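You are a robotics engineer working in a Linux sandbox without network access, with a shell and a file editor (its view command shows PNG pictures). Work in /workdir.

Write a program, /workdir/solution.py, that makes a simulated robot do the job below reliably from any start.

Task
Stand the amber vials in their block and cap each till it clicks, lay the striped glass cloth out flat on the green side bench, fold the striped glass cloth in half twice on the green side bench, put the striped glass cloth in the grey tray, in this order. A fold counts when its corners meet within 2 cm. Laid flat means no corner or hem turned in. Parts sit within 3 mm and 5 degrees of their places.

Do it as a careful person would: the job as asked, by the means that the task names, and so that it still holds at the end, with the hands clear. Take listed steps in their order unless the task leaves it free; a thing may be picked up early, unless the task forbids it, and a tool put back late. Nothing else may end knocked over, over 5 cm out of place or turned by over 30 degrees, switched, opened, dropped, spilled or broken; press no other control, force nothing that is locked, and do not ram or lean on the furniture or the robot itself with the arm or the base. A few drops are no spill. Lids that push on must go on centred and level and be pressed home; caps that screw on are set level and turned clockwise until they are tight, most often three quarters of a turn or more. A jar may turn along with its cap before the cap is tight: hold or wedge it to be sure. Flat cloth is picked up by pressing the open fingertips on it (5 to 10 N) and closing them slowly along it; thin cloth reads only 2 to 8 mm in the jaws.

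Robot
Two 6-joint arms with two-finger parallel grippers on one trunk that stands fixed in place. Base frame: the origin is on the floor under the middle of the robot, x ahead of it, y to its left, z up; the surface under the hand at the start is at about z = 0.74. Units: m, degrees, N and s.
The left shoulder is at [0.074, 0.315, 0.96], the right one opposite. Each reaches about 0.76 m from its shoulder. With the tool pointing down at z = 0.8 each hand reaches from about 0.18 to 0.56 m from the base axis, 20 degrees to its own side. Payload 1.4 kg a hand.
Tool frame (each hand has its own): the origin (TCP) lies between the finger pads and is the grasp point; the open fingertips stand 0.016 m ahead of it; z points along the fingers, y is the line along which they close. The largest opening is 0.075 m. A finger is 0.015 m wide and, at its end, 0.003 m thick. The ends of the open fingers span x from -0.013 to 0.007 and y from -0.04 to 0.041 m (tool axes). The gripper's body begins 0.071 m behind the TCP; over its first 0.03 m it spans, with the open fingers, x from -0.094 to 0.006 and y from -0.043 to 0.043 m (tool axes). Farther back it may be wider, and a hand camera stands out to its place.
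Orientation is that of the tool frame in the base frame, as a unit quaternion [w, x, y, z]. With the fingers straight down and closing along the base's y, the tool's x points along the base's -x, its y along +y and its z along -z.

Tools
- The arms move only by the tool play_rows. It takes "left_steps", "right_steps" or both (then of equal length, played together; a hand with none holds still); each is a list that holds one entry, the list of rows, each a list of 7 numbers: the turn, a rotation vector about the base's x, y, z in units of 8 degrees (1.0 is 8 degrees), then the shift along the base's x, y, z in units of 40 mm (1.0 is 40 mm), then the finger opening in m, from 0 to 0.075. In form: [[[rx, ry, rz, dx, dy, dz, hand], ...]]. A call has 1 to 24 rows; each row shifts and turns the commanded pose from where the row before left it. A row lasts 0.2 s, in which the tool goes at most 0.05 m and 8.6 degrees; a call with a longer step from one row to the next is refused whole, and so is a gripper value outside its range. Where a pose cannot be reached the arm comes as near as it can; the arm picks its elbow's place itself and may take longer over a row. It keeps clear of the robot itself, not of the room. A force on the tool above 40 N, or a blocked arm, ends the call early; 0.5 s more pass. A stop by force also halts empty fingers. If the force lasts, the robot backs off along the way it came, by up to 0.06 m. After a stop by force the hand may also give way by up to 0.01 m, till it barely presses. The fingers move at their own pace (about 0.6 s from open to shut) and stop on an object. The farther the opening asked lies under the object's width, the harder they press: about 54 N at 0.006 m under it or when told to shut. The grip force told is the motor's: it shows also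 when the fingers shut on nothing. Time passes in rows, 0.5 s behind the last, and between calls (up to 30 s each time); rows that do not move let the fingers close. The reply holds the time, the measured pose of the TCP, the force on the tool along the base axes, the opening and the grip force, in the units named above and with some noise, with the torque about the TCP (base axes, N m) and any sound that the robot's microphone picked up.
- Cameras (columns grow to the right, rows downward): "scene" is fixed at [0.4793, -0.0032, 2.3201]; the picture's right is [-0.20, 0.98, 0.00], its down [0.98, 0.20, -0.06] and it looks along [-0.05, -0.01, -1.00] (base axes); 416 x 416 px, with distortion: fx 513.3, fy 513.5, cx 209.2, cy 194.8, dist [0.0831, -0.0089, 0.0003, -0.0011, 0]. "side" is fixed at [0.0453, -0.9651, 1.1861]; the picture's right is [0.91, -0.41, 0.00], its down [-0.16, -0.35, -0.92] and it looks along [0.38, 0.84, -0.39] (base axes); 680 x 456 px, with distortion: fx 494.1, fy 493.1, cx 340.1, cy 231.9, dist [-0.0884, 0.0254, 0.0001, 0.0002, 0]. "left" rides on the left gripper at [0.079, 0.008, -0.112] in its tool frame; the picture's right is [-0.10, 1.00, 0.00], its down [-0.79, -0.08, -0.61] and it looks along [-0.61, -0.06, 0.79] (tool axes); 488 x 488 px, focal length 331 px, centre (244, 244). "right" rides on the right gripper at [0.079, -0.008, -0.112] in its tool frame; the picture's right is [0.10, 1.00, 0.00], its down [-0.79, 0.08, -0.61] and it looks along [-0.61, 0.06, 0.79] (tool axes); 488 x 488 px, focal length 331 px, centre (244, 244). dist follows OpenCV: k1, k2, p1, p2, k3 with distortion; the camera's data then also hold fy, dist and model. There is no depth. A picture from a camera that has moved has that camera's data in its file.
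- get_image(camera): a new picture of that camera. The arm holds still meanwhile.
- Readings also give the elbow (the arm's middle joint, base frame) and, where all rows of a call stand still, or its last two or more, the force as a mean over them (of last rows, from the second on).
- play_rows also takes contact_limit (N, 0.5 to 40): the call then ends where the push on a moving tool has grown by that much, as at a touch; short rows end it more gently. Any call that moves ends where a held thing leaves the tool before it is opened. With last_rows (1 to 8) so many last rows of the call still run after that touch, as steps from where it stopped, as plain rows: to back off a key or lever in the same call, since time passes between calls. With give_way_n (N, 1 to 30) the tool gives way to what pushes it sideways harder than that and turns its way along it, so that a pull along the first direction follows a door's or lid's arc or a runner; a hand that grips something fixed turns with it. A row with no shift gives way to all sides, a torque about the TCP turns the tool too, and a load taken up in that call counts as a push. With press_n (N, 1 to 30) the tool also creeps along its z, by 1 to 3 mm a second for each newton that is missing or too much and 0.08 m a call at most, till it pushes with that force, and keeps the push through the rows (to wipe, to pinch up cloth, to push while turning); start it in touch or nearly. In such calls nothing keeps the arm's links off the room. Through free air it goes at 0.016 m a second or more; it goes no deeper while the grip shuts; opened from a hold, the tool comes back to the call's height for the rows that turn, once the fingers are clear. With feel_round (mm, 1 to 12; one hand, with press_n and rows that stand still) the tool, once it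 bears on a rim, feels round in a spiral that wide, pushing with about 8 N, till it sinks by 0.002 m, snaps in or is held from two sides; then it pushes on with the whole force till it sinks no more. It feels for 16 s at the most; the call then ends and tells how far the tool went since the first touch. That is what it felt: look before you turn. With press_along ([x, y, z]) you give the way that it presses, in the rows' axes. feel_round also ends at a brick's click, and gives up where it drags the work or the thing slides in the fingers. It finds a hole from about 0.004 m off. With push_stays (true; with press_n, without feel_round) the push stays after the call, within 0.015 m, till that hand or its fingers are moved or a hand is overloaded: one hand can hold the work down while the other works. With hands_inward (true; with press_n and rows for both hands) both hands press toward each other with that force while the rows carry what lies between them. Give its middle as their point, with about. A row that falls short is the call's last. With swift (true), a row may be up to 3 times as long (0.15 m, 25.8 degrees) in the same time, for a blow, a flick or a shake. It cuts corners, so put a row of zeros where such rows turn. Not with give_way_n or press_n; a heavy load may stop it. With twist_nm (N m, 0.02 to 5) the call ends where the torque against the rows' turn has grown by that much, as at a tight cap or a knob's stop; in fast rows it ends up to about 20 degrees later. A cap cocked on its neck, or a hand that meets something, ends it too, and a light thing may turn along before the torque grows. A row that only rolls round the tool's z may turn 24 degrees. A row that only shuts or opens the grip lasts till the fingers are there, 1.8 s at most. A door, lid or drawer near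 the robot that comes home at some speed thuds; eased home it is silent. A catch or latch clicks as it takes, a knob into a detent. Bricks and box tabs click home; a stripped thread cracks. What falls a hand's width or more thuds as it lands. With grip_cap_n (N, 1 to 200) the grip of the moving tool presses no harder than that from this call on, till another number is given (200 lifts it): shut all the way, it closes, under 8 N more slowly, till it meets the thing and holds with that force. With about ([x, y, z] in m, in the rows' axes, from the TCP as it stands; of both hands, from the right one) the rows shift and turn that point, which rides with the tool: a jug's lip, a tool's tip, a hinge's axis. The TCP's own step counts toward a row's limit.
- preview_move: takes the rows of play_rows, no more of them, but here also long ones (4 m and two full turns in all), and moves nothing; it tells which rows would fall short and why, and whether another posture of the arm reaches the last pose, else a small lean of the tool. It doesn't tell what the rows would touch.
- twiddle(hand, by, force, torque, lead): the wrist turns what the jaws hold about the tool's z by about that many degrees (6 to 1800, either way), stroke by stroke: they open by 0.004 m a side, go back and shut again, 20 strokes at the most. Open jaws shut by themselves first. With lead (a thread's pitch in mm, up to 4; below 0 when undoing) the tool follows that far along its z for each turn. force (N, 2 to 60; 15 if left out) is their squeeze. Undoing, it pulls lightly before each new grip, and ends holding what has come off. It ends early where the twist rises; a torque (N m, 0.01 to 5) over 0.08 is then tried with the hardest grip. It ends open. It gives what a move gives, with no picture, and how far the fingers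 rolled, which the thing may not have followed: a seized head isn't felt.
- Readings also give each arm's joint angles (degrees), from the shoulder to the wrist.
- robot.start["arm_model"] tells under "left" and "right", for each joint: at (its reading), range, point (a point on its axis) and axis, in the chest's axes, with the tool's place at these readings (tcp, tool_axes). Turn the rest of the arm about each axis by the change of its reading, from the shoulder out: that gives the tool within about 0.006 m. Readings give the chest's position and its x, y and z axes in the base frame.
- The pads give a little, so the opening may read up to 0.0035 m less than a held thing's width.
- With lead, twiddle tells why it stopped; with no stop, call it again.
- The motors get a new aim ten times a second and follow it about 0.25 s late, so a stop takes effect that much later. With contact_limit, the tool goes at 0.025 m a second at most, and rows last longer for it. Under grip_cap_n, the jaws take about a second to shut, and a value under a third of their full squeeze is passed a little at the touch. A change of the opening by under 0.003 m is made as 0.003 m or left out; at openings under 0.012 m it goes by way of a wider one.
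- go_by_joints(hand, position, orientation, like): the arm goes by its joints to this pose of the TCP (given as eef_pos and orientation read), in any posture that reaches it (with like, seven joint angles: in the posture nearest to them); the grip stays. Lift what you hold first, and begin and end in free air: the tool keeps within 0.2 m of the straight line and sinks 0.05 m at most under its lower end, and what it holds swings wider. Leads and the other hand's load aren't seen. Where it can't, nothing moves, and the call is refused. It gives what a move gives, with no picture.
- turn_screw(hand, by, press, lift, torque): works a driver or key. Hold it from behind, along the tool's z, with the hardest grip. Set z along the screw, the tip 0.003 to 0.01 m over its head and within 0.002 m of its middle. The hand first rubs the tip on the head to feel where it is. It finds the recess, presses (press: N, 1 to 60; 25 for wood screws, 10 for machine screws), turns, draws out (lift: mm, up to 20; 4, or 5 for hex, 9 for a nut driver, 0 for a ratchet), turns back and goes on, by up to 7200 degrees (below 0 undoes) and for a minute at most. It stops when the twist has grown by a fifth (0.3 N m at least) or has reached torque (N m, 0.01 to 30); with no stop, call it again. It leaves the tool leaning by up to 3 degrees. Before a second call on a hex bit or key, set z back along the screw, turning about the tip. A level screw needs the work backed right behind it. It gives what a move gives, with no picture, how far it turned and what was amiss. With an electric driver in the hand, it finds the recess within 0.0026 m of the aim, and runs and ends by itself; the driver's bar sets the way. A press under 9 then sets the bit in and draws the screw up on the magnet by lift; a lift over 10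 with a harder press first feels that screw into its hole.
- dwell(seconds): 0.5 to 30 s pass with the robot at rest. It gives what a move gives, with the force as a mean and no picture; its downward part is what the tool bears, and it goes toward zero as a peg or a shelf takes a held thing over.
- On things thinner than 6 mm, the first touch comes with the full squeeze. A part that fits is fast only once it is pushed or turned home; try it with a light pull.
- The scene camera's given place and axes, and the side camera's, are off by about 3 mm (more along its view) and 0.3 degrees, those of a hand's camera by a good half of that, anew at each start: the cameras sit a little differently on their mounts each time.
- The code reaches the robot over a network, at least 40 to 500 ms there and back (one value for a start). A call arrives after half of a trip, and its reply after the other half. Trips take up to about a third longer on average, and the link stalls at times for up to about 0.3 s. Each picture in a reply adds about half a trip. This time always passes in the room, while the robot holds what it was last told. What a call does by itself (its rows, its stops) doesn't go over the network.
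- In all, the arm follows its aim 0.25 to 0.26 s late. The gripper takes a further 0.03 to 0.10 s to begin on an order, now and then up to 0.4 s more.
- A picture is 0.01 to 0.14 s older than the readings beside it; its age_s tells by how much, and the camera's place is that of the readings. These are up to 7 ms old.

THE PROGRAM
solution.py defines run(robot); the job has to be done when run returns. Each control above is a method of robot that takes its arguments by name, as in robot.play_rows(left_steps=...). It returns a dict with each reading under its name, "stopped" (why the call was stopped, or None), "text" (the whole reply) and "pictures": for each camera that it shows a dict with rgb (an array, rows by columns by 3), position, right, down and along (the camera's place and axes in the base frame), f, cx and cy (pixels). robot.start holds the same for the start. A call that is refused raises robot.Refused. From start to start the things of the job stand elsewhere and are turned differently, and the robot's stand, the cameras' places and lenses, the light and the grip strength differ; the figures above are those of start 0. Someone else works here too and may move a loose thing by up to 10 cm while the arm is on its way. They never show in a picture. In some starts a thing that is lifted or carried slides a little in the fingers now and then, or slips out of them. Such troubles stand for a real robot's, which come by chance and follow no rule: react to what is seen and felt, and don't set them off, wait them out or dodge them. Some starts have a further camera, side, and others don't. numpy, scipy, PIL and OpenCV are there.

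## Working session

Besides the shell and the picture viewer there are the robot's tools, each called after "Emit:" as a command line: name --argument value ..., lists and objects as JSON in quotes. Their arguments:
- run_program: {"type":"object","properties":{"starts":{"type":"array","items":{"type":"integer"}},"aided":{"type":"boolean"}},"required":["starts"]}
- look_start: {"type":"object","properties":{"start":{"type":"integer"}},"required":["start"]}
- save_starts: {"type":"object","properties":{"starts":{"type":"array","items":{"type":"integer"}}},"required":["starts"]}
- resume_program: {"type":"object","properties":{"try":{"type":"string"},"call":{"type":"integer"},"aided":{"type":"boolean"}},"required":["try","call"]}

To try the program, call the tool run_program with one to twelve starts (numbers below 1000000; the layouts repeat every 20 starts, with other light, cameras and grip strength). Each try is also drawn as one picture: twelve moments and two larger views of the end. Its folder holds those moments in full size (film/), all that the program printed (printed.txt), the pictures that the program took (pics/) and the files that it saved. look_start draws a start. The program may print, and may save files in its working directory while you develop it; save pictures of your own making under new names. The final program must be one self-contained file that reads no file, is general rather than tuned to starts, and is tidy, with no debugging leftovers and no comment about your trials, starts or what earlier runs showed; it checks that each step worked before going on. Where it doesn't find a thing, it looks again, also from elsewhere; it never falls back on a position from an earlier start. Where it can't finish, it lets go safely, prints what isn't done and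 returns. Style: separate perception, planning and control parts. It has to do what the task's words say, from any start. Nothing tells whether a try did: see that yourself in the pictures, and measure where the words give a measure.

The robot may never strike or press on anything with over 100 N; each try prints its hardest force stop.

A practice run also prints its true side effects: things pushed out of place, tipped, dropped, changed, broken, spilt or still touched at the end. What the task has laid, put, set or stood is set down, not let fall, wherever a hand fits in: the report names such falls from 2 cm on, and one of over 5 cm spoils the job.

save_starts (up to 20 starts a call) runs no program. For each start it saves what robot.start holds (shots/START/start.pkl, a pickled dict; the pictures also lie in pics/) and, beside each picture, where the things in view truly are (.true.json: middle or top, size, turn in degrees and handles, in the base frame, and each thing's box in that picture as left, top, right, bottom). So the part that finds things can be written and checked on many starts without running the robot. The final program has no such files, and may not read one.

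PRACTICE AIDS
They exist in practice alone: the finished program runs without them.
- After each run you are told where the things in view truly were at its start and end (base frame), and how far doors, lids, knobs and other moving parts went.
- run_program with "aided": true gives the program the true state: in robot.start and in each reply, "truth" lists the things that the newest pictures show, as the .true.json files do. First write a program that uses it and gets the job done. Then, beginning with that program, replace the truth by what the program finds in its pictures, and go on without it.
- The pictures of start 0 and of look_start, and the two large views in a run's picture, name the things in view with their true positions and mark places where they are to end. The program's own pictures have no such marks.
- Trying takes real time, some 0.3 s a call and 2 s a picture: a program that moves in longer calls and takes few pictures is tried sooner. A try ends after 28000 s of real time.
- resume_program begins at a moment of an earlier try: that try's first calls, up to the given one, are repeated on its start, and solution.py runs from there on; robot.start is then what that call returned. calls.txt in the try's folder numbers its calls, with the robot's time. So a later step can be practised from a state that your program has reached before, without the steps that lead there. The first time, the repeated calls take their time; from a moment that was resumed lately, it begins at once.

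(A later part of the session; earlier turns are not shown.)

```bash
cd /workdir; cat src/d_ctrl.py src/d_ucloth.py; cat dev/e16.py; cat dev/x_log.py
```

```text
# =====================================================================================================
# Control
# =====================================================================================================

ROW_SHIFT, ROW_TURN, ROW_TIME, ROWS_PER_CALL = 0.04, 8.0, 0.2, 24
JOINT_STIFFNESS = vec(80, 80, 80, 10, 10, 10)


class Trouble(Exception):
    """A step that did not work."""


class Friction:
    """How far an arm's joints trail their command: by an offset, and by a lag against the way each last moved."""

    def __init__(self):
        self.state = np.column_stack([np.zeros(6), np.radians([0.18, 0.8, 0.55, 0.4, 0.35, 0.3])])
        self.doubt = np.tile(np.diag(np.radians([0.3, 0.1]) ** 2), (6, 1, 1))
        self.side = np.zeros(6)

    def commands(self, at, command, path):
        """Joint commands with which joints that stand at these angles follow the path."""
        commands = []
        for wanted in path:
            moving = np.abs(wanted - at) > np.radians(0.06)
            self.side, at = np.where(moving, np.sign(wanted - at), self.side), np.where(moving, wanted, at)
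            command = np.where(moving, wanted + self.state[:, 0] + self.side * self.state[:, 1], command)
            commands.append(command)
        return commands

    def blur(self, degrees):
        self.doubt[:, 0, 0] += np.radians(degrees) ** 2

    def learn(self, trail):
        for j in np.nonzero(self.side)[0]:
            slope = vec(1, self.side[j])
            gain = self.doubt[j] @ slope / (slope @ self.doubt[j] @ slope + np.radians(0.18) ** 2)
            self.state[j] += gain * (trail[j] - slope @ self.state[j])
            self.doubt[j] += np.diag(np.radians([0.04, 0.01]) ** 2) - np.outer(gain, slope @ self.doubt[j])


class Arms:
    """Moves the two hands. All poses are true ones; the arm models turn them into the robot's own."""

    def __init__(self, robot):
        self.robot, self.reading, self.heard = robot, robot.start, ""
        self.model = {h: ArmModel(robot.start, h) for h in HANDS}
        self.friction = {h: Friction() for h in HANDS}
        self.told = {h: self.read(h) for h in HANDS}
        self.goal = {h: self.pose(h) for h in HANDS}
        self.jaws = {h: OPEN for h in HANDS}

    def read(self, hand):
        w, x, y, z = self.reading[hand + "_orientation"]
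        return np.array(self.reading[hand + "_eef_pos"], float), Rotation.from_quat([x, y, z, w]).as_matrix()

    def joints(self, hand):
        return self.model[hand].solve(*self.read(hand))[0]

    def pose(self, hand):
        return self.model[hand].pose(self.joints(hand))

    def opening(self, hand):
        return float(self.reading[hand + "_opening"])

    def force(self, hand):
        return np.array(self.reading.get(hand + "_mean force", self.reading[hand + "_force"]), float)

    def picture(self, camera, **options):
        picture = self.robot.get_image(camera=camera)["pictures"][camera]
        return HandView(picture, self.model[camera], self.opening(camera), **options) if camera in HANDS else View(picture)

    def send(self, tracks, **options):
        """Plays one commanded (position, axes, opening) per row and hand. Tells why it stopped, if it did."""
        rows, paths = {h: [] for h in tracks}, {h: [self.told[h]] for h in tracks}
        for row in zip(*tracks.values()):
            steps = {h: (rotvec(R @ paths[h][-1][1].T), p - paths[h][-1][0]) for h, (p, R, _) in zip(tracks, row)}
            longest = max(max(np.degrees(norm(turn)) / 8.5, norm(shift) / 0.049) for turn, shift in steps.values())
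            parts = int(longest / (3 if options.get("swift") else 1)) + 1
            for (hand, (turn, shift)), (_, _, jaws) in list(zip(steps.items(), row)) * parts:
                values = *np.degrees(turn) / parts / ROW_TURN, *shift / parts / ROW_SHIFT, np.clip(jaws, 0, OPEN)
                rows[hand].append([round(float(v), 6) for v in values])
                paths[hand].append((paths[hand][-1][0] + shift / parts, rot(turn / parts) @ paths[hand][-1][1]))
        count, self.heard = len(next(iter(rows.values()))), ""
        size = int(np.ceil(count / np.ceil(count / ROWS_PER_CALL)))
        for first in range(0, count, size):
            self.reading = self.robot.play_rows(**{h + "_steps": [rows[h][first:first + size]] for h in rows}, **options)
            self.heard += self.reading["text"]
            for hand in rows:
                self.jaws[hand], self.told[hand] = rows[hand][first:first + size][-1][6], paths[hand][first:first + size + 1][-1]
            stopped = self.reading["stopped"] or next((key for key in self.reading if "out of reach" in key), None)
            if stopped:
                self.relax(*rows)
                return stopped
        return None

    def relax(self, *hands):
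        """Makes the pose that a hand has got to its command and its goal, so that it no longer presses or pulls."""
        for hand in hands:
            at, self.told[hand] = self.reading, self.read(hand)
            try:
                self.reading = self.robot.go_by_joints(hand=hand, position=at[hand + "_eef_pos"],
                                                       orientation=at[hand + "_orientation"], like=at[hand + "_joint angles"])
            except self.robot.Refused:
                self.friction[hand].blur(1.0)
            self.goal[hand], self.friction[hand].side = self.pose(hand), np.zeros(6)

    def follow(self, tracks, **options):
        """Leads the hands along true (position, axes, opening) rows, allowing for the joints' friction."""
        commanded = {}
        for hand, track in tracks.items():
            model, path = self.model[hand], [self.model[hand].joints(p, R) for p, R, _ in track]
            commands = self.friction[hand].commands(self.joints(hand), model.solve(*self.told[hand])[0], path)
            commanded[hand] = [(*model.forward(q), row[2]) for q, row in zip(commands, track)]
            self.friction[hand].blur(0.1 * min(norm(path[-1] - self.joints(hand)), 1.0))
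            self.goal[hand] = track[-1][:2]
        return self.send(commanded, **options)

    def through(self, stations, speed=0.2, **options):
        """Moves through stations, each {hand: (position, axes[, opening])}; the hands arrive together."""
        return self.follow(plan_rows(self.model, self.goal, self.jaws, stations, speed), **options)

    def move(self, hand, p, R=None, jaws=None, **options):
        R = self.goal[hand][1] if R is None else R
        return self.through([{hand: (p, R, self.jaws[hand] if jaws is None else jaws)}], **options)

    def shift(self, hand, by, **options):
        return self.move(hand, self.goal[hand][0] + by, **options)

    def hold(self, jaws, rows=1, **options):
        """Keeps the commands and sets the {hand: opening}."""
        return self.send({h: [(*self.told[h], jaws[h])] * rows for h in jaws}, **options)

    def settle(self, *hands, within=0.001, tries=2):
        """Brings hands that are in free air closer to their goals."""
        for attempt in range(tries + 1):
            tracks = {}
            for hand in hands:
                self.friction[hand].learn(self.model[hand].solve(*self.told[hand])[0] - self.joints(hand))
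                (p, R), (goal, axes) = self.pose(hand), self.goal[hand]
                if norm(p - goal) > within or norm(rotvec(R @ axes.T)) > 12 * within:
                    tracks[hand] = [(goal, axes, self.jaws[hand])]
            if not tracks or attempt == tries or self.follow(tracks):
                return

    def lead(self, hand, force):
        """By how much the joints' commands must lead the joints for this force at the TCP."""
        points, axes, tcp, _ = self.model[hand].chain(self.joints(hand))
        return np.cross(axes, tcp - points) @ force / JOINT_STIFFNESS

    def push(self, forces, rows=4):
        """Adds {hand: force} to what the hands exert."""
        tracks = {}
        for hand, force in forces.items():
            model, lead = self.model[hand], self.lead(hand, force)
            told = model.solve(*self.told[hand])[0]
            tracks[hand] = [(*model.forward(told + lead * min(k / rows, 1)), self.jaws[hand]) for k in range(1, rows + 2)]
        return self.send(tracks)

    def feel_down(self, hand, newtons):
        """Presses what is held down and feels round until it sinks."""
        if not self.hold({hand: self.jaws[hand]}, rows=2, press_n=newtons, press_along=[0, 0, -1], feel_round=5):
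            self.relax(hand)


class Fingertips:
    """Pinches cloth, carries it and lets it go."""

    def __init__(self, arms):
        self.arms, self.angles = arms, {hand: np.zeros(3) for hand in HANDS}

    def place(self, hand):
        p, R = self.arms.goal[hand]
        return vec(*(p + R @ TIP), *self.angles[hand])

    def tip(self, hand):
        p, R = self.arms.pose(hand)
        return p + R @ TIP

    def apart(self):
        return norm(self.tip("left") - self.tip("right"))

    def holds(self, hand):
        return self.arms.jaws[hand] == 0 and self.arms.opening(hand) > 0.0002

    def through(self, stations, speed):
        stopped = self.arms.through(stations, speed=speed)
        if stopped:
            raise Trouble("the hands were stopped: " + stopped)

    def go(self, poses, jaws=OPEN):
        """Takes empty hands to {hand: pose}, well above all that is on the bench."""
        arms, height = self.arms, BENCH_Z + 0.12

        def high(hand, pose):
            return pose if pose[0][2] > height - 0.01 else moved(arms.model[hand], pose, (height - pose[0][2]) * UP)

        stations = [{h: high(h, arms.goal[h]) for h in poses if arms.goal[h][0][2] <= height - 0.01},
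                    {h: (*high(h, pose), jaws) for h, pose in poses.items()},
                    {h: pose for h, pose in poses.items() if pose[0][2] <= height - 0.01}]
        self.through([station for station in stations if station], 0.22)

    def park(self, *hands):
        self.go({hand: lookout(self.arms.model[hand], 45, 45) for hand in hands})

    def carry(self, *stops, speed=0.15):
        """Moves hands that hold the cloth through stops, each {hand: place}."""
        arms, hands = self.arms, list(stops[0])
        places = {h: np.array([self.place(h)] + [stop[h] for stop in stops]) for h in hands}
        steps = [np.diff(places[h], axis=0) for h in hands]
        seconds = np.max([np.maximum(np.linalg.norm(s[:, :3], axis=1) / speed, np.linalg.norm(s[:, 3:], axis=1) / 35)
                          for s in steps], axis=0)
        counts = np.maximum(np.ceil(seconds / ROW_TIME), 1).astype(int)
        poses = {h: plan_carry(arms.model[h], arms.goal[h], places[h], counts) for h in hands}
        if any(track is None for track in poses.values()):
            note(places)
            raise Trouble("a place is out of reach")
        self.angles.update({h: places[h][-1, 3:] for h in hands})
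        stopped = arms.follow({h: [(p, R, 0.0) for p, R in poses[h]] for h in hands}, **({"swift": True} if speed > 0.2 else {}))
        if stopped:
            raise Trouble("the hands were stopped: " + stopped)
        if not all(map(self.holds, hands)):
            raise Trouble("the cloth slipped out of the fingers")

    def over(self, places, height):
        """The poses at this height over {hand: place}."""
        poses = {h: exact_pose(place) for h, place in places.items()}
        return {h: (p + height * UP, R) if height < 0.021 else moved(self.arms.model[h], (p, R), height * UP)
                for h, (p, R) in poses.items()}

    def hover(self, places, wide):
        """Brings the open fingertips close over {hand: place}."""
        if len(places) > 1 and places["left"][1] - places["right"][1] < 0.25:
            aside = self.over({h: shifted(place, 0.09 * SIDE[h] * LEFT) for h, place in places.items()}, 0.135)
            self.go({h: moved(self.arms.model[h], pose, 0 * UP) for h, pose in aside.items()}, wide)
            self.through([self.over(places, 0.05)], 0.15)
        else:
            self.go(self.over(places, 0.05), wide)
        self.through([self.over(places, 0.015)], 0.1)
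        self.arms.settle(*places, within=0.002)

    def rub(self, places, first, last, newtons):
        """Presses the fingertips down, slowly changes their opening, and lifts them a little.

        Two hands meanwhile move along the line between them, so that they neither pull nor push the cloth there."""
        arms, drift = self.arms, {hand: np.zeros(3) for hand in places}
        for hand in places if len(places) > 1 else ():
            way = unit((places[other(hand)] - places[hand])[:3])
            drift[hand] = (first - last) / 2 * abs(direction(places[hand][3] + 90) @ way) * way
        self.through([self.over(places, -0.001)], 0.04)
        arms.push({h: -newtons * UP for h in places}, rows=2)
        note("  pressed", *[(h[0], np.round((self.tip(h) - places[h][:3]) * 1e3), np.round(places[h][3:5]), arms.force(h)[2]) for h in places])
        parts = np.r_[np.linspace(0, 1, int(abs(last - first) / 0.007) + 2)[1:], 1, 1]
        if arms.send({h: [(arms.told[h][0] + s * drift[h], arms.told[h][1], first + s * (last - first)) for s in parts] for h in places}):
            arms.push({h: -newtons * UP for h in places}, rows=2)
            arms.hold({h: last for h in places}, rows=4)
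        self.through([self.over({h: shifted(place, drift[h]) for h, place in places.items()}, 0.02)], 0.06)
        self.angles.update({h: place[3:] for h, place in places.items()})

    def pinch(self, places, wide):
        self.rub(places, wide, 0.0, OPT["press"])
        note("  lifted", *[(h[0], self.arms.opening(h)) for h in places])
        if not all(map(self.holds, places)):
            raise Trouble("the fingers did not catch the cloth")

    def smooth_out(self, hands, wide):
        """Lets go of cloth that is held just over the bench, and draws out the pleat that the pinch made."""
        places = {h: level_place(self.arms.model[h], at_height(self.place(h), BENCH_Z), *self.angles[h][:2]) for h in hands}
        if any(place is None for place in places.values()):
            return self.release(*hands)
        self.through([self.over(places, 0.008)], 0.06)
        self.rub(places, 0.0, wide, OPT["unpress"])

    def release(self, *hands):
        """Opens the fingers and draws them back."""
        arms = self.arms
        arms.send({h: [(*arms.told[h], opening) for opening in (0.008, 0.016, 0.025)] for h in hands})
        arms.through([{h: moved(arms.model[h], arms.goal[h], 0.02 * UP - 0.035 * arms.goal[h][1][:, 2]) for h in hands}], speed=0.1)
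import os,traceback
START=int(os.getcwd().split('start')[-1].split('_')[0]) if 'start' in os.getcwd() else 0
RNG=np.random.default_rng(START)
class Late(Exception): pass
def now(): return [l[2]['t'] for l in _R[0].log if l[2].get('t') is not None][-1]
def vary(tag,g):
    if now()>LIMIT: raise Late()
    v=int(RNG.integers(3)); OPT.update(speed=(.12,.28,.28)[v],swing=int(v==2))
    note('V',tag,dict(v=v,side=int(g.side),merit=round(float(g.merit),1),m=[round(float(t.match),2) for t in g.tips.values()]))
LIMIT=620
_views=ClothWork.views
def wall_error(v,S):
    rgb=v.rgb[:400,255:285].astype(float).mean(1); g=ndimage.uniform_filter1d(rgb[:,1]/(rgb[:,0]+rgb[:,2]+1)*2,3); rows=np.nonzero(g[:370]>(np.percentile(g,85)+np.median(g[345:365]))/2)[0]
    if not len(rows): return 0
    ray=v.axes@vec(26/331,(rows[-1]-244)/331,1); return np.degrees(np.arctan2(ray[0],-ray[2])-np.arctan2(S.bench.pose[0]+.6-v.position[0],v.position[2]-.74))
def views(s,targets,distance=.42):
    V=_views(s,targets,distance)
    if len(V)==2 and targets['left'][0]<s.centre[0]:
        for i,h in enumerate(HANDS):
            e=wall_error(V[i],s.survey)
            if e<-2:
                e2=wall_error(s.arms.picture(h),s.survey); s.arms.hold({h:OPEN},rows=2); V[i]=s.arms.picture(h); note('WALL',h,'%.1f %.1f %.1f'%(e,e2,wall_error(V[i],s.survey)))
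    return V
ClothWork.views=views
def go(R):
    W=Workplace(R); W.calibrate()
    k=START%12; OPT.update(hangs=1+k%2,second=(.06,.07)[k//2%2],stow=k//4%2,lean=(22,10)[k//3%2]); note('VIALS',OPT)
    C=ClothWork(W)
    try: C.make_room()
    except Trouble as e: note('TROUBLE room',e)
    note('ROOM',C.centre,C.slant,W.survey.tray.pose,W.survey.block.pose,now())
    def tray_look():
        c=at_height(W.survey.tray.pose,BENCH_Z); views=C.views({'right':c})+C.views({'right':c+.08*AHEAD})
        m=ClothMap(views,W.survey,in_tray=True); show(m,'tray',views)
        if m.found(): tell_quad(Quad(m))
    for round_ in range(5):
        try: q=C.spread()
        except (Late,Trouble):
            q=Quad(C.look())
            if not q.is_open(): return
        OPT.update(swing=0,fold_speed=float(RNG.choice([.12,.24])))
        for layers in (1,2):
            for attempt in range(3):
                try:
                    note('FOLD',layers,OPT['fold_speed']); C.fold(q,layers); ok=True
                except Trouble as e: note('TROUBLE',e); C.let_go(); ok=False
                q=Quad(C.look()); tell_quad(q); note('  folded',q.is_folded(layers))
                if ok or not (q.is_open() if layers==1 else q.is_folded(1)): break
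            if not ok: break
        if ok and (now()>LIMIT-260 or q.is_folded(2) and now()>LIMIT-400): break
        if now()>LIMIT: return
    for attempt in range(2):
        try:
            note('STOW'); C.stow(q); break
        except Trouble as e: note('TROUBLE',e); C.let_go(); q=Quad(C.look())
    tray_look()
    try: C.tray.put_back(); C.tips.park('right'); C.block.put_back()
    except Trouble as e: note('TROUBLE back',e)
    tray_look(); C.tips.park(*HANDS); truth('end')


import pickle, time, json
np.set_printoptions(precision=4, suppress=True, linewidth=160)
_LOG=open('note.txt','w')
def note(*a):
    print(*a,file=_LOG); _LOG.flush()
class Log:
    def __init__(s,robot):
        s.r=robot; s.Refused=robot.Refused; s.start=robot.start; s.log=[('start',{},s.slim(robot.start))]; s.n=0; s.truth=robot.start.get('truth'); s.t0=time.time()
    def slim(s,r):
        r=dict(r); r['pictures']={c:{k:v for k,v in p.items() if k!='rgb'} for c,p in r.get('pictures',{}).items()}; return r
    def __getattr__(s,n):
        def f(**k):
            t=time.time()
            r=getattr(s.r,n)(**k); r['real']=time.time()-t; s.log.append((n,k,s.slim(r))); s.n+=1
            if r.get('truth'): s.truth=r['truth']
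            ex={a:b for a,b in r.items() if not (a.startswith(('left_','right_','chest','stopped in')) or 'allow a turn' in a or a in('text','t','truth','pictures','real','taken')) and b is not None}
            if ex: note('   #%d t=%s %s'%(s.n,r.get('t'),n),ex)
            return r
        return f
    def save(s):
        pickle.dump(s.log,open('log.pkl','wb')); note('real time',time.time()-s.t0)
    def thing(s,name): return [t for t in s.truth if name in t['name']]
_DBG=[]; _R=[]
def dbg(view,things,name,mark=None):
    im=view.rgb[:,:,::-1].copy(); im[view.clear==0]=im[view.clear==0]*0.7+(40,0,0); k=2
    im=cv2.resize(im,None,fx=k,fy=k,interpolation=cv2.INTER_CUBIC); px=[]
    for K,f,a in things: px+=list(view.project(f+K.outline(view.position-f-0.5*K.height*a,a)[0]))
    if mark is not None: px+=list(view.project(mark.outline(view)[1]))
    for q in px: cv2.circle(im,tuple(int(round(v)) for v in np.clip((q+0.5)*k-0.5,-99,1999)),1,(0,255,255),-1)
    cv2.imwrite('d%03d_%s.png'%(_R[0].n,name),im[60:620,200:760])
def truth_near(p):
    t=[t for t in (_R[0].truth or []) if 'centre' in t]
    if not t: return ''
    t=sorted(t,key=lambda t:norm(np.array(t['centre'])-p))[:2]
    return [(a['name'][:7],np.round((np.array(a['centre'])-p)*1e3).astype(int).tolist()[:2],a.get('foot_top_z'),a.get('tilt')) for a in t if norm((np.array(a['centre'])-p)[:2])<0.02]
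def run(robot):
    R=Log(robot); _R.append(R)
    try: go(R)
    except Exception:
        import traceback; note(traceback.format_exc()); print(traceback.format_exc()[-300:])
    finally: R.save()
def cloth_truth():
    c=_R[0].thing('cloth') if _R[0].truth else []
    return (np.array(c[0]['own_corners']),c[0]) if c else (None,None)
def tell(tag):
    C,c=cloth_truth()
    if C is None: return note('T',tag,'#',_R[0].n)
    d=lambda i,j:int(norm(C[i]-C[j])*1e3)
    note('T',tag,'#',_R[0].n,'t',_R[0].log[-1][2].get('t'),str(np.round(C*1e3).astype(int).tolist()).replace(' ',''),c['lies_open'],'top',c['top_z'],'d01,32,03,12,02,13',d(0,1),d(3,2),d(0,3),d(1,2),d(0,2),d(1,3))
def truth(tag,cam='side'):
    R=_R[0]
    if not R.truth: return
    if cam is None: R.get_image(camera='scene'); return tell(tag)
    for k in {cam,'side'}:
        if k in R.start['pictures']: cv2.imwrite('s%03d_%s_%s.png'%(R.n,tag.split()[0],k),R.get_image(camera=k)['pictures'][k]['rgb'][:,:,::-1])
    if 'side' not in R.start['pictures']: R.get_image(camera='scene')
    tell(tag)
_LAST={}
def mosaic(views,plan,z=.742):
    ws=[];ims=[]
    for v in views:
        px=plan.pixels(v,z).astype(np.float32); ins=cv2.remap(cv2.distanceTransform(np.pad(v.clear,1).astype(np.uint8),cv2.DIST_L2,3)[1:-1,1:-1],px,None,cv2.INTER_LINEAR)
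        h=v.position[2]-z; sp=np.sum((plan.xy-v.position[:2])**2,-1); ws.append((np.clip(ins/15-.07,0,1)**2*h**6/(h*h+sp)**5)**4+1e-20); ims.append(cv2.remap(v.rgb[:,:,::-1].copy(),px,None,cv2.INTER_CUBIC))
    ws=np.array(ws); return ((ws[...,None]*np.array(ims)).sum(0)/ws.sum(0)[...,None]).astype(np.uint8)
def show(m,tag,views):
    c=(m.outline.max(0)+m.outline.min(0))/2 if len(m.outline) else vec(.45,0,0); plan=Plan(c[:2]-(.25,.325),c[:2]+(.25,.325),.001); im=mosaic(views,plan)[:500,:650].copy()
    f=lambda p:tuple(np.clip(plan.index(p)[::-1],-99,1999).astype(int).tolist()); C,c=cloth_truth()
    for k,p in enumerate([] if C is None else C): cv2.circle(im,f(p),9,(0,255,255) if k in(1,2) else (255,0,255),1)
    cv2.putText(im,'%d:%d %.2f'%(START,_R[0].n,m.area),(4,24),0,.8,(0,255,255),2)
    _LAST.update(im=im,f=f,name='m%04d.jpg'%_R[0].n); cv2.imwrite(_LAST['name'],im); tell(tag)
    S=m.survey; _LOOKS.append(dict(n=_R[0].n,ns=[v.n for v in views],C=C,tray=S.tray.pose.copy(),block=S.block.pose.copy(),open=c and c['lies_open'])); pickle.dump(_LOOKS,open('looks.pkl','wb'))
_LOOKS=[]
_picture=Arms.picture
def _numbered(s,*a,**k):
    v=_picture(s,*a,**k); v.n=_R[0].n; return v
Arms.picture=_numbered
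def mark_places(places):
    for h,p in places.items(): cv2.line(_LAST['im'],*[_LAST['f'](p[:3]+k*.025*direction(p[3]+90)) for k in (1,-1)],(255,80,0),2)
    cv2.imwrite(_LAST['name'],_LAST['im'])
def tell_quad(q,edges=()):
    note('Q %.2f'%q.seen.area,np.round(q.sides*1e3),np.round(q.matches,2),'%.0f %.0f'%(q.bulge*1e3,q.dent*1e3),'flat' if q.is_flat() else '')
def vary(*a): pass
import os
START=int(os.getcwd().split('start')[-1].split('_')[0]) if 'start' in os.getcwd() else 0
```

```bash
cd /workdir; cat dev/sheet.py dev/sides.py; for s in 150 158 141; do echo "=== $s"; grep -E "^(V|Q|FOLD|STOW|TROUBLE|ROOM|VIALS|WALL|  folded|  midline|  differs|  lifted|  lay|  taut)" runs/022_start$s/note.txt | cut -c1-150; done
```

```text
# sheet.py RUN cols scale start[:first[:last]] ... -> dev/m0.png of the mosaics
import sys,glob,cv2,numpy as np
run,cols,k=sys.argv[1],int(sys.argv[2]),float(sys.argv[3]); ims=[]
for a in sys.argv[4:]:
    p=a.split(':'); fs=sorted(glob.glob('/workdir/runs/%s_start%s/m0*.jpg'%(run,p[0]))+glob.glob('/workdir/runs/%s_start%s/m1*.jpg'%(run,p[0])))
    fs=fs[int(p[1]) if len(p)>1 else 0:int(p[2]) if len(p)>2 else None]
    ims+=[cv2.resize(cv2.imread(f),None,fx=k,fy=k,interpolation=cv2.INTER_AREA) for f in fs]
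h,w=ims[0].shape[:2]; ims=[cv2.resize(i,(w,h)) for i in ims]+[np.zeros((h,w,3),np.uint8)]*(-len(ims)%cols)
cv2.imwrite('/workdir/dev/m0.png',np.vstack([np.hstack(ims[i:i+cols]) for i in range(0,len(ims),cols)]))
# sides.py RUN cols scale start:n ... -> dev/m0.png of saved side pictures, cropped round the cloth
import re,os,pickle,sys,glob,cv2,numpy as np
run,cols,k=sys.argv[1],int(sys.argv[2]),float(sys.argv[3]); ims=[]
for a in sys.argv[4:]:
    s,n=a.split(':'); fs=sorted(glob.glob('/workdir/runs/%s_start%s/s*_side.png'%(run,s))); f=min(fs,key=lambda f:abs(int(f.split('/')[-1][1:].split('_')[0])-int(n)))
    im=cv2.imread(f); P=pickle.load(open(os.path.dirname(f)+'/log.pkl','rb'))[0][2]; c=P['pictures']['side']; C=np.array(eval(re.search(r'\[\[.*\]\]',[l for l in open(os.path.dirname(f)+'/note.txt',errors='ignore') if l.startswith('T ') and abs(int(l.split()[3])-int(f.split('/')[-1][1:].split('_')[0]))<2][0]).group())).mean(0)/1e3-c['position']; cx,cy=(int(c['f']*(C@c[a])/(C@c['along'])+c[o]) for a,o in (('right','cx'),('down','cy')))
    im=np.pad(im,((200,200),(200,200),(0,0)))[cy+200-130:cy+200+130,cx+200-130:cx+200+130]; im=cv2.resize(im,None,fx=k,fy=k,interpolation=cv2.INTER_CUBIC)
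    cv2.putText(im,s+':'+f.split('/')[-1][1:-9],(4,14),0,.5,(0,255,255),1); ims.append(im)
ims+=[ims[0]*0]*(-len(ims)%cols); cv2.imwrite('/workdir/dev/m0.png',np.vstack([np.hstack(ims[i:i+cols]) for i in range(0,len(ims),cols)]))
=== 150
VIALS {'press': 8.0, 'unpress': 5.0, 'wide': 0.045, 'speed': 0.12, 'swing': 0, 'hangs': 1, 'second': 0.07, 'taut': 0.012, 'stow': 1, 'lean': 22, 'fold
ROOM [0.448 0.07  0.74 ] 9.700000000000081 [ 0.4542 -0.3348  0.0032] [ 0.3926  0.629  -0.0007] 47.7
Q 0.25 [107. 251. 143. 234.] [ 0.    0.17  0.   -0.03] 48 23 
V hang {'v': 1, 'side': 0, 'merit': 2.4, 'm': [0.63]}
  lifted ('l', 0.0084)
Q 0.54 [388. 100. 493. 223.] [0.   0.86 0.   0.73] 72 1 
V edge {'v': 0, 'side': 1, 'merit': 1.0, 'm': [0.0, 0.86]}
  lifted ('l', 0.0029) ('r', 0.0)
TROUBLE the fingers did not catch the cloth
Q 0.53 [382. 150. 429. 215.] [0.   0.91 0.   0.82] 75 0 
V edge {'v': 1, 'side': 1, 'merit': 0.9, 'm': [0.0, 0.91]}
  lifted ('l', 0.0029) ('r', 0.0)
TROUBLE the fingers did not catch the cloth
Q 0.54 [377. 156. 421. 214.] [0.   0.92 0.   0.92] 81 1 
V pair {'v': 2, 'side': 0, 'merit': 5.6, 'm': [0.92, 0.0]}
  lifted ('l', 0.0014) ('r', 0.002)
  taut 0.554 0.537
  lay -0.9857034690888533 top 0.260 run 0.355
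Q 0.53 [ 31. 487. 177. 436.] [0.   0.   0.   0.95] 118 10 
V edge {'v': 0, 'side': -1, 'merit': 1.6, 'm': [0.0, 0.95]}
  lifted ('l', 0.0043) ('r', 0.002)
  taut 0.437 0.421
  lay 0.9857034690888533 top 0.310 run 0.360
Q 0.81 [467. 333. 455. 200.] [ 0.96  0.94  0.87 -0.04] 22 28 
V edge {'v': 2, 'side': 1, 'merit': 4.3, 'm': [0.96, 0.94]}
  lifted ('l', 0.0023) ('r', 0.0023)
  taut 0.443 0.416
  lay -0.9857034690888533 top 0.310 run 0.360
Q 0.97 [466. 322. 470. 322.] [0.93 0.92 0.89 0.85] 12 4 flat
FOLD 1 0.12
  midline [[287.0, 42.0], [617.0, 81.0]] left gap 15
  differs [np.False_, np.False_]
  lifted ('r', 0.0023) ('l', 0.0023)
  lay -0.9396926207859084 top 0.220 run 0.330
Q 0.50 [334. 237. 306. 239.] [ 0.95  0.96 -0.34  0.89] 17 3 
  folded True
FOLD 2 0.12
  midline [[368.0, 5.0], [596.0, -73.0]] right gap 36
  differs [np.False_, np.False_]
  lifted ('l', 0.0032) ('r', 0.0041)
  lay -0.9961946980917455 top 0.141 run 0.311
Q 0.26 [220. 164. 240. 164.] [0.39 0.81 0.83 0.87] 14 3 
  folded True
STOW
  differs [np.False_]
  lifted ('r', 0.0061)
Q 0.22 [162. 212. 148. 205.] [0.34 0.59 0.64 0.9 ] 20 3 
Q 0.23 [175. 180. 164. 210.] [0.27 0.06 0.82 0.94] 39 6 
=== 158
VIALS {'press': 8.0, 'unpress': 5.0, 'wide': 0.045, 'speed': 0.12, 'swing': 0, 'hangs': 1, 'second': 0.07, 'taut': 0.012, 'stow': 0, 'lean': 22, 'fold
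ROOM [ 0.496 -0.02   0.74 ] -4.2 [ 0.4752 -0.4649  0.0108] [0.4914 0.3797 0.0025] 59.8
Q 0.26 [141. 242. 148. 229.] [ 0.05  0.   -0.25 -0.24] 30 28 
V hang {'v': 1, 'side': 0, 'merit': 1.5, 'm': [0.05]}
  lifted ('l', 0.0)
TROUBLE the fingers did not catch the cloth
Q 0.26 [128. 240. 146. 234.] [-0.35  0.09 -0.25 -0.28] 36 28 
V hang {'v': 2, 'side': 0, 'merit': 1.5, 'm': [0.0]}
  lifted ('r', 0.0029)
Q 0.36 [ 62. 459.  49. 480.] [0.15 0.   0.   0.2 ] 65 5 
V pair {'v': 0, 'side': 0, 'merit': 4.8, 'm': [0.15, 0.2]}
  lifted ('l', 0.0) ('r', 0.0027)
TROUBLE the fingers did not catch the cloth
Q 0.37 [ 80. 466.  86. 450.] [0.8 0.  0.  0. ] 55 12 
V edge {'v': 2, 'side': -1, 'merit': 1.1, 'm': [0.8, 0.0]}
  lifted ('l', 0.0) ('r', 0.0023)
TROUBLE the fingers did not catch the cloth
Q 0.37 [ 59. 478.  83. 456.] [0.29 0.   0.   0.  ] 62 13 
V pair {'v': 1, 'side': 0, 'merit': 4.8, 'm': [0.29, 0.13]}
TROUBLE the hands were stopped: stopped in row 3 (left hand): the held thing left the tool; the commanded pose is now the measured one
Q 0.38 [ 63. 474. 104. 466.] [0.49 0.   0.35 0.  ] 48 16 
V pair {'v': 1, 'side': 0, 'merit': 4.8, 'm': [0.0, 0.35]}
  lifted ('l', 0.0029) ('r', 0.0023)
  taut 0.489 0.467
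  lay -0.9973144772244581 top 0.310 run 0.390
Q 0.52 [491. 251. 450.  39.] [-0.63  0.    0.95 -0.17] 122 14 
V edge {'v': 0, 'side': -1, 'merit': 1.8, 'm': [-0.17, 0.95]}
  lifted ('l', 0.003) ('r', 0.0023)
  taut 0.457 0.442
  lay 0.9973144772244581 top 0.310 run 0.435
Q 0.95 [463. 323. 458. 296.] [ 0.92  0.86  0.8  -0.13] 13 3 
V edge {'v': 1, 'side': 1, 'merit': 4.1, 'm': [0.92, 0.86]}
  lifted ('l', 0.0023) ('r', 0.0)
TROUBLE the fingers did not catch the cloth
Q 0.96 [453. 318. 470. 306.] [0.88 0.91 0.91 0.07] 12 3 
V edge {'v': 1, 'side': 1, 'merit': 4.1, 'm': [0.88, 0.91]}
  lifted ('l', 0.0023) ('r', 0.0)
TROUBLE the fingers did not catch the cloth
Q 0.94 [427. 324. 476. 315.] [0.47 0.82 0.92 0.37] 12 13 
V edge {'v': 2, 'side': -1, 'merit': 1.8, 'm': [0.37, 0.92]}
  lifted ('l', 0.0023) ('r', 0.002)
  taut 0.454 0.426
  lay 0.9973144772244581 top 0.310 run 0.435
Q 0.98 [463. 325. 466. 335.] [0.88 0.95 0.89 0.64] 10 14 flat
FOLD 1 0.12
  midline [[342.0, -7.0], [673.0, -31.0]] right gap 25
  differs [np.False_, np.True_]
  lifted ('l', 0.002) ('r', 0.0029)
  lay -0.9396926207859084 top 0.220 run 0.345
Q 0.50 [332. 234. 336. 235.] [0.95 0.88 0.95 0.92] 4 6 
  folded True
FOLD 2 0.12
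  midline [[373.0, -7.0], [597.0, 69.0]] left gap 34
  differs [np.True_, np.True_]
  lifted ('r', 0.0031) ('l', 0.0025)
TROUBLE the fingers did not catch both layers
Q 0.47 [305. 237. 318. 236.] [0.93 0.94 0.38 0.91] 12 15 
  folded False
FOLD 2 0.12
  midline [[369.0, -11.0], [594.0, 71.0]] left gap 37
  differs [np.True_, np.True_]
  lifted ('r', 0.0031) ('l', 0.0031)
  lay -0.9961946980917455 top 0.141 run 0.311
Q 0.25 [225. 144. 231. 164.] [0.88 0.19 0.9  0.  ] 15 1 
  folded True
STOW
  differs [np.False_]
  lifted ('r', 0.0101)
Q 0.29 [312. 156. 302. 101.] [-0.04  0.    0.31  0.77] 41 48 
Q 0.26 [253. 168. 166. 204.] [-0.24  0.    0.3   0.92] 43 48 
=== 141
VIALS {'press': 8.0, 'unpress': 5.0, 'wide': 0.045, 'speed': 0.12, 'swing': 0, 'hangs': 2, 'second': 0.06, 'taut': 0.012, 'stow': 0, 'lean': 10, 'fold
ROOM [ 0.448 -0.02   0.74 ] -4.2 [ 0.4556 -0.4619  0.0144] [0.4399 0.3807 0.002 ] 39.5
Q 0.24 [152. 152. 122. 243.] [0.   0.   0.   0.36] 78 3 
V hang {'v': 1, 'side': 0, 'merit': 1.3, 'm': [0.0]}
  lifted ('l', 0.003)
Q 0.28 [244. 247. 221. 139.] [ 0.26 -0.69  0.3   0.  ] 45 25 
V hang {'v': 2, 'side': 0, 'merit': 3.1, 'm': [-0.69]}
  lifted ('r', 0.0039)
Q 0.29 [320. 142. 311.  92.] [-0.31 -0.79  0.    0.73] 70 60 
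V edge {'v': 2, 'side': -1, 'merit': 0.3, 'm': [0.73, 0.0]}
  lifted ('l', 0.0024) ('r', 0.0051)
  taut 0.412 0.389
  lay 0.9973144772244581 top 0.310 run 0.390
Q 0.63 [417. 183. 434. 213.] [ 0.83  0.   -0.24  0.79] 42 5 
V edge {'v': 2, 'side': -1, 'merit': 1.6, 'm': [0.79, -0.59]}
  lifted ('l', 0.0027) ('r', 0.0045)
  taut 0.435 0.409
  lay 0.9973144772244581 top 0.310 run 0.390
Q 0.63 [464. 186. 422. 209.] [ 0.85  0.94 -0.17  0.45] 35 12 
V edge {'v': 2, 'side': 1, 'merit': 4.1, 'm': [0.85, 0.94]}
  lifted ('l', 0.0027) ('r', 0.0027)
  taut 0.447 0.423
  lay -0.9973144772244581 top 0.310 run 0.435
Q 0.97 [464. 318. 456. 321.] [0.86 0.92 0.71 0.72] 40 5 
V edge {'v': 0, 'side': 1, 'merit': 4.1, 'm': [0.86, 0.92]}
  lifted ('l', 0.0024) ('r', 0.0018)
  taut 0.439 0.421
  lay -0.9973144772244581 top 0.310 run 0.435
Q 0.98 [467. 316. 456. 329.] [0.91 0.89 0.74 0.67] 42 5 
V edge {'v': 1, 'side': 1, 'merit': 4.2, 'm': [0.91, 0.89]}
  lifted ('l', 0.0024) ('r', 0.0021)
  taut 0.440 0.418
  lay -0.9973144772244581 top 0.310 run 0.435
Q 0.98 [472. 318. 457. 324.] [0.87 0.88 0.79 0.7 ] 43 5 
V edge {'v': 0, 'side': 1, 'merit': 4.1, 'm': [0.87, 0.88]}
  lifted ('l', 0.0024) ('r', 0.0027)
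  taut 0.447 0.423
  lay -0.9973144772244581 top 0.310 run 0.435
Q 0.97 [467. 313. 460. 322.] [0.88 0.91 0.76 0.83] 17 5 
V edge {'v': 0, 'side': 1, 'merit': 4.1, 'm': [0.88, 0.91]}
  lifted ('l', 0.0024) ('r', 0.0021)
  taut 0.441 0.422
  lay -0.9973144772244581 top 0.310 run 0.435
Q 0.98 [467. 316. 460. 326.] [0.93 0.9  0.82 0.76] 43 6 
V edge {'v': 1, 'side': 1, 'merit': 4.2, 'm': [0.93, 0.9]}
  lifted ('l', 0.0024) ('r', 0.0021)
  taut 0.444 0.419
  lay -0.9973144772244581 top 0.310 run 0.435
Q 0.98 [472. 314. 461. 322.] [0.82 0.86 0.79 0.83] 18 5 
V edge {'v': 2, 'side': 1, 'merit': 4.0, 'm': [0.82, 0.86]}
  lifted ('l', 0.0024) ('r', 0.0021)
  taut 0.445 0.421
  lay -0.9973144772244581 top 0.310 run 0.435
Q 0.99 [474. 318. 461. 326.] [0.85 0.93 0.8  0.74] 44 4 
V edge {'v': 1, 'side': 1, 'merit': 4.1, 'm': [0.85, 0.93]}
  lifted ('l', 0.0027) ('r', 0.0021)
  taut 0.449 0.423
  lay -0.9973144772244581 top 0.310 run 0.435
Q 0.98 [472. 314. 460. 319.] [0.67 0.9  0.84 0.76] 43 4 
V pair {'v': 0, 'side': 0, 'merit': 6.5, 'm': [0.67, 0.84]}
  lifted ('l', 0.0024) ('r', 0.0024)
  taut 0.582 0.564
  lay -0.9973144772244581 top 0.260 run 0.430
Q 0.57 [577.  13. 446. 315.] [0.   0.   0.   0.89] 96 7 
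V edge {'v': 1, 'side': -1, 'merit': 1.5, 'm': [0.89, 0.0]}
  lifted ('l', 0.0021) ('r', 0.0024)
  taut 0.429 0.413
  lay 0.9973144772244581 top 0.310 run 0.390
Q 0.98 [474. 315. 459. 334.] [0.86 0.9  0.63 0.6 ] 33 9 
V edge {'v': 0, 'side': 1, 'merit': 4.1, 'm': [0.86, 0.9]}
  lifted ('l', 0.0027) ('r', 0.0021)
  taut 0.453 0.424
  lay -0.9973144772244581 top 0.310 run 0.435
Q 0.98 [453. 322. 468. 336.] [0.83 0.71 0.9  0.88] 15 6 
V edge {'v': 0, 'side': -1, 'merit': 4.1, 'm': [0.88, 0.9]}
  lifted ('l', 0.0015) ('r', 0.0027)
  taut 0.452 0.430
  lay 0.9973144772244581 top 0.310 run 0.390
Q 0.99 [455. 320. 474. 333.] [0.85 0.55 0.83 0.94] 14 6 flat
FOLD 1 0.12
  midline [[287.0, -3.0], [621.0, -32.0]] right gap 32
  differs [np.False_, np.False_]
  lifted ('l', 0.0021) ('r', 0.0021)
  lay -0.9396926207859084 top 0.220 run 0.345
Q 0.50 [333. 233. 340. 234.] [0.94 0.94 0.91 0.95] 4 4 
  folded True
FOLD 2 0.12
  midline [[373.0, -9.0], [595.0, 73.0]] left gap 28
  differs [np.False_, np.False_]
  lifted ('r', 0.0024) ('l', 0.003)
TROUBLE the fingers did not catch both layers
Q 0.49 [314. 242. 322. 238.] [0.91 0.9  0.3  0.89] 13 11 
  folded False
FOLD 2 0.12
  midline [[368.0, -6.0], [596.0, 80.0]] left gap 31
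  differs [np.False_, np.False_]
  lifted ('r', 0.0072) ('l', 0.0027)
TROUBLE the fingers did not catch both layers
Q 0.48 [310. 237. 310. 237.] [ 0.9   0.83 -0.09  0.91] 15 7 
  folded False
FOLD 2 0.12
  midline [[369.0, -11.0], [595.0, 83.0]] left gap 33
  differs [np.False_, np.False_]
  lifted ('r', 0.0027) ('l', 0.0024)
TROUBLE the fingers did not catch both layers
Q 0.47 [311. 225. 317. 237.] [ 0.94  0.79 -0.19  0.86] 20 7 
  folded False
```

```bash
cd /workdir; python3 dev/sheet.py 022 4 0.6 150; grep -E "^T " runs/022_start150/note.txt | tail -14 | cut -c1-220
```

```text
T look # 186 t None [[639,-154,741],[317,-188,741],[247,275,747],[573,313,741]] 0.97 top 0.753 d01,32,03,12,02,13 323 328 471 468 581 562
T turned # 204 t None [[607,94,773],[476,-208,771],[452,-205,769],[577,99,779]] 0.08 top 1.007 d01,32,03,12,02,13 329 328 31 24 336 323
T hung # 207 t None [[758,47,762],[607,-198,760],[588,-188,761],[747,41,759]] 0.11 top 0.984 d01,32,03,12,02,13 287 278 12 21 290 276
T laid # 209 t None [[645,86,743],[534,-202,744],[529,-206,741],[637,87,741]] 0.48 top 0.776 d01,32,03,12,02,13 308 312 8 7 314 306
T look # 217 t None [[645,86,743],[534,-202,743],[529,-206,741],[637,87,741]] 0.5 top 0.776 d01,32,03,12,02,13 308 312 8 6 314 306
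T turned # 230 t None [[569,-140,783],[545,-141,789],[552,-135,770],[564,-137,788]] 0.07 top 0.947 d01,32,03,12,02,13 24 21 7 21 21 19
T hung # 233 t None [[718,-121,755],[681,-118,751],[704,-116,741],[716,-123,761]] 0.08 top 0.921 d01,32,03,12,02,13 37 24 6 25 20 36
T laid # 235 t None [[518,-162,746],[498,-156,743],[525,-146,741],[507,-161,747]] 0.23 top 0.786 d01,32,03,12,02,13 21 24 11 28 18 11
T look # 243 t None [[518,-162,746],[498,-156,743],[526,-146,741],[508,-161,747]] 0.26 top 0.763 d01,32,03,12,02,13 21 24 10 29 18 11
T carried # 257 t None [[402,-40,818],[409,-20,823],[419,-32,809],[404,-37,823]] 0.09 top 1.008 d01,32,03,12,02,13 21 21 6 20 20 17
T laid # 260 t None [[356,-290,745],[361,-288,748],[371,-274,745],[361,-289,746]] 0.2 top 0.789 d01,32,03,12,02,13 6 18 5 17 21 2
T tray # 266 t None [[355,-290,745],[360,-287,748],[370,-273,745],[359,-289,746]] 0.25 top 0.775 d01,32,03,12,02,13 6 19 4 17 22 3
T tray # 282 t None [[443,-76,745],[450,-74,748],[464,-66,745],[447,-77,746]] 0.26 top 0.774 d01,32,03,12,02,13 7 20 4 16 23 4
T end # 284 t None [[443,-76,745],[450,-74,748],[464,-66,745],[447,-77,746]] 0.26 top 0.774 d01,32,03,12,02,13 7 20 4 16 23 4
```

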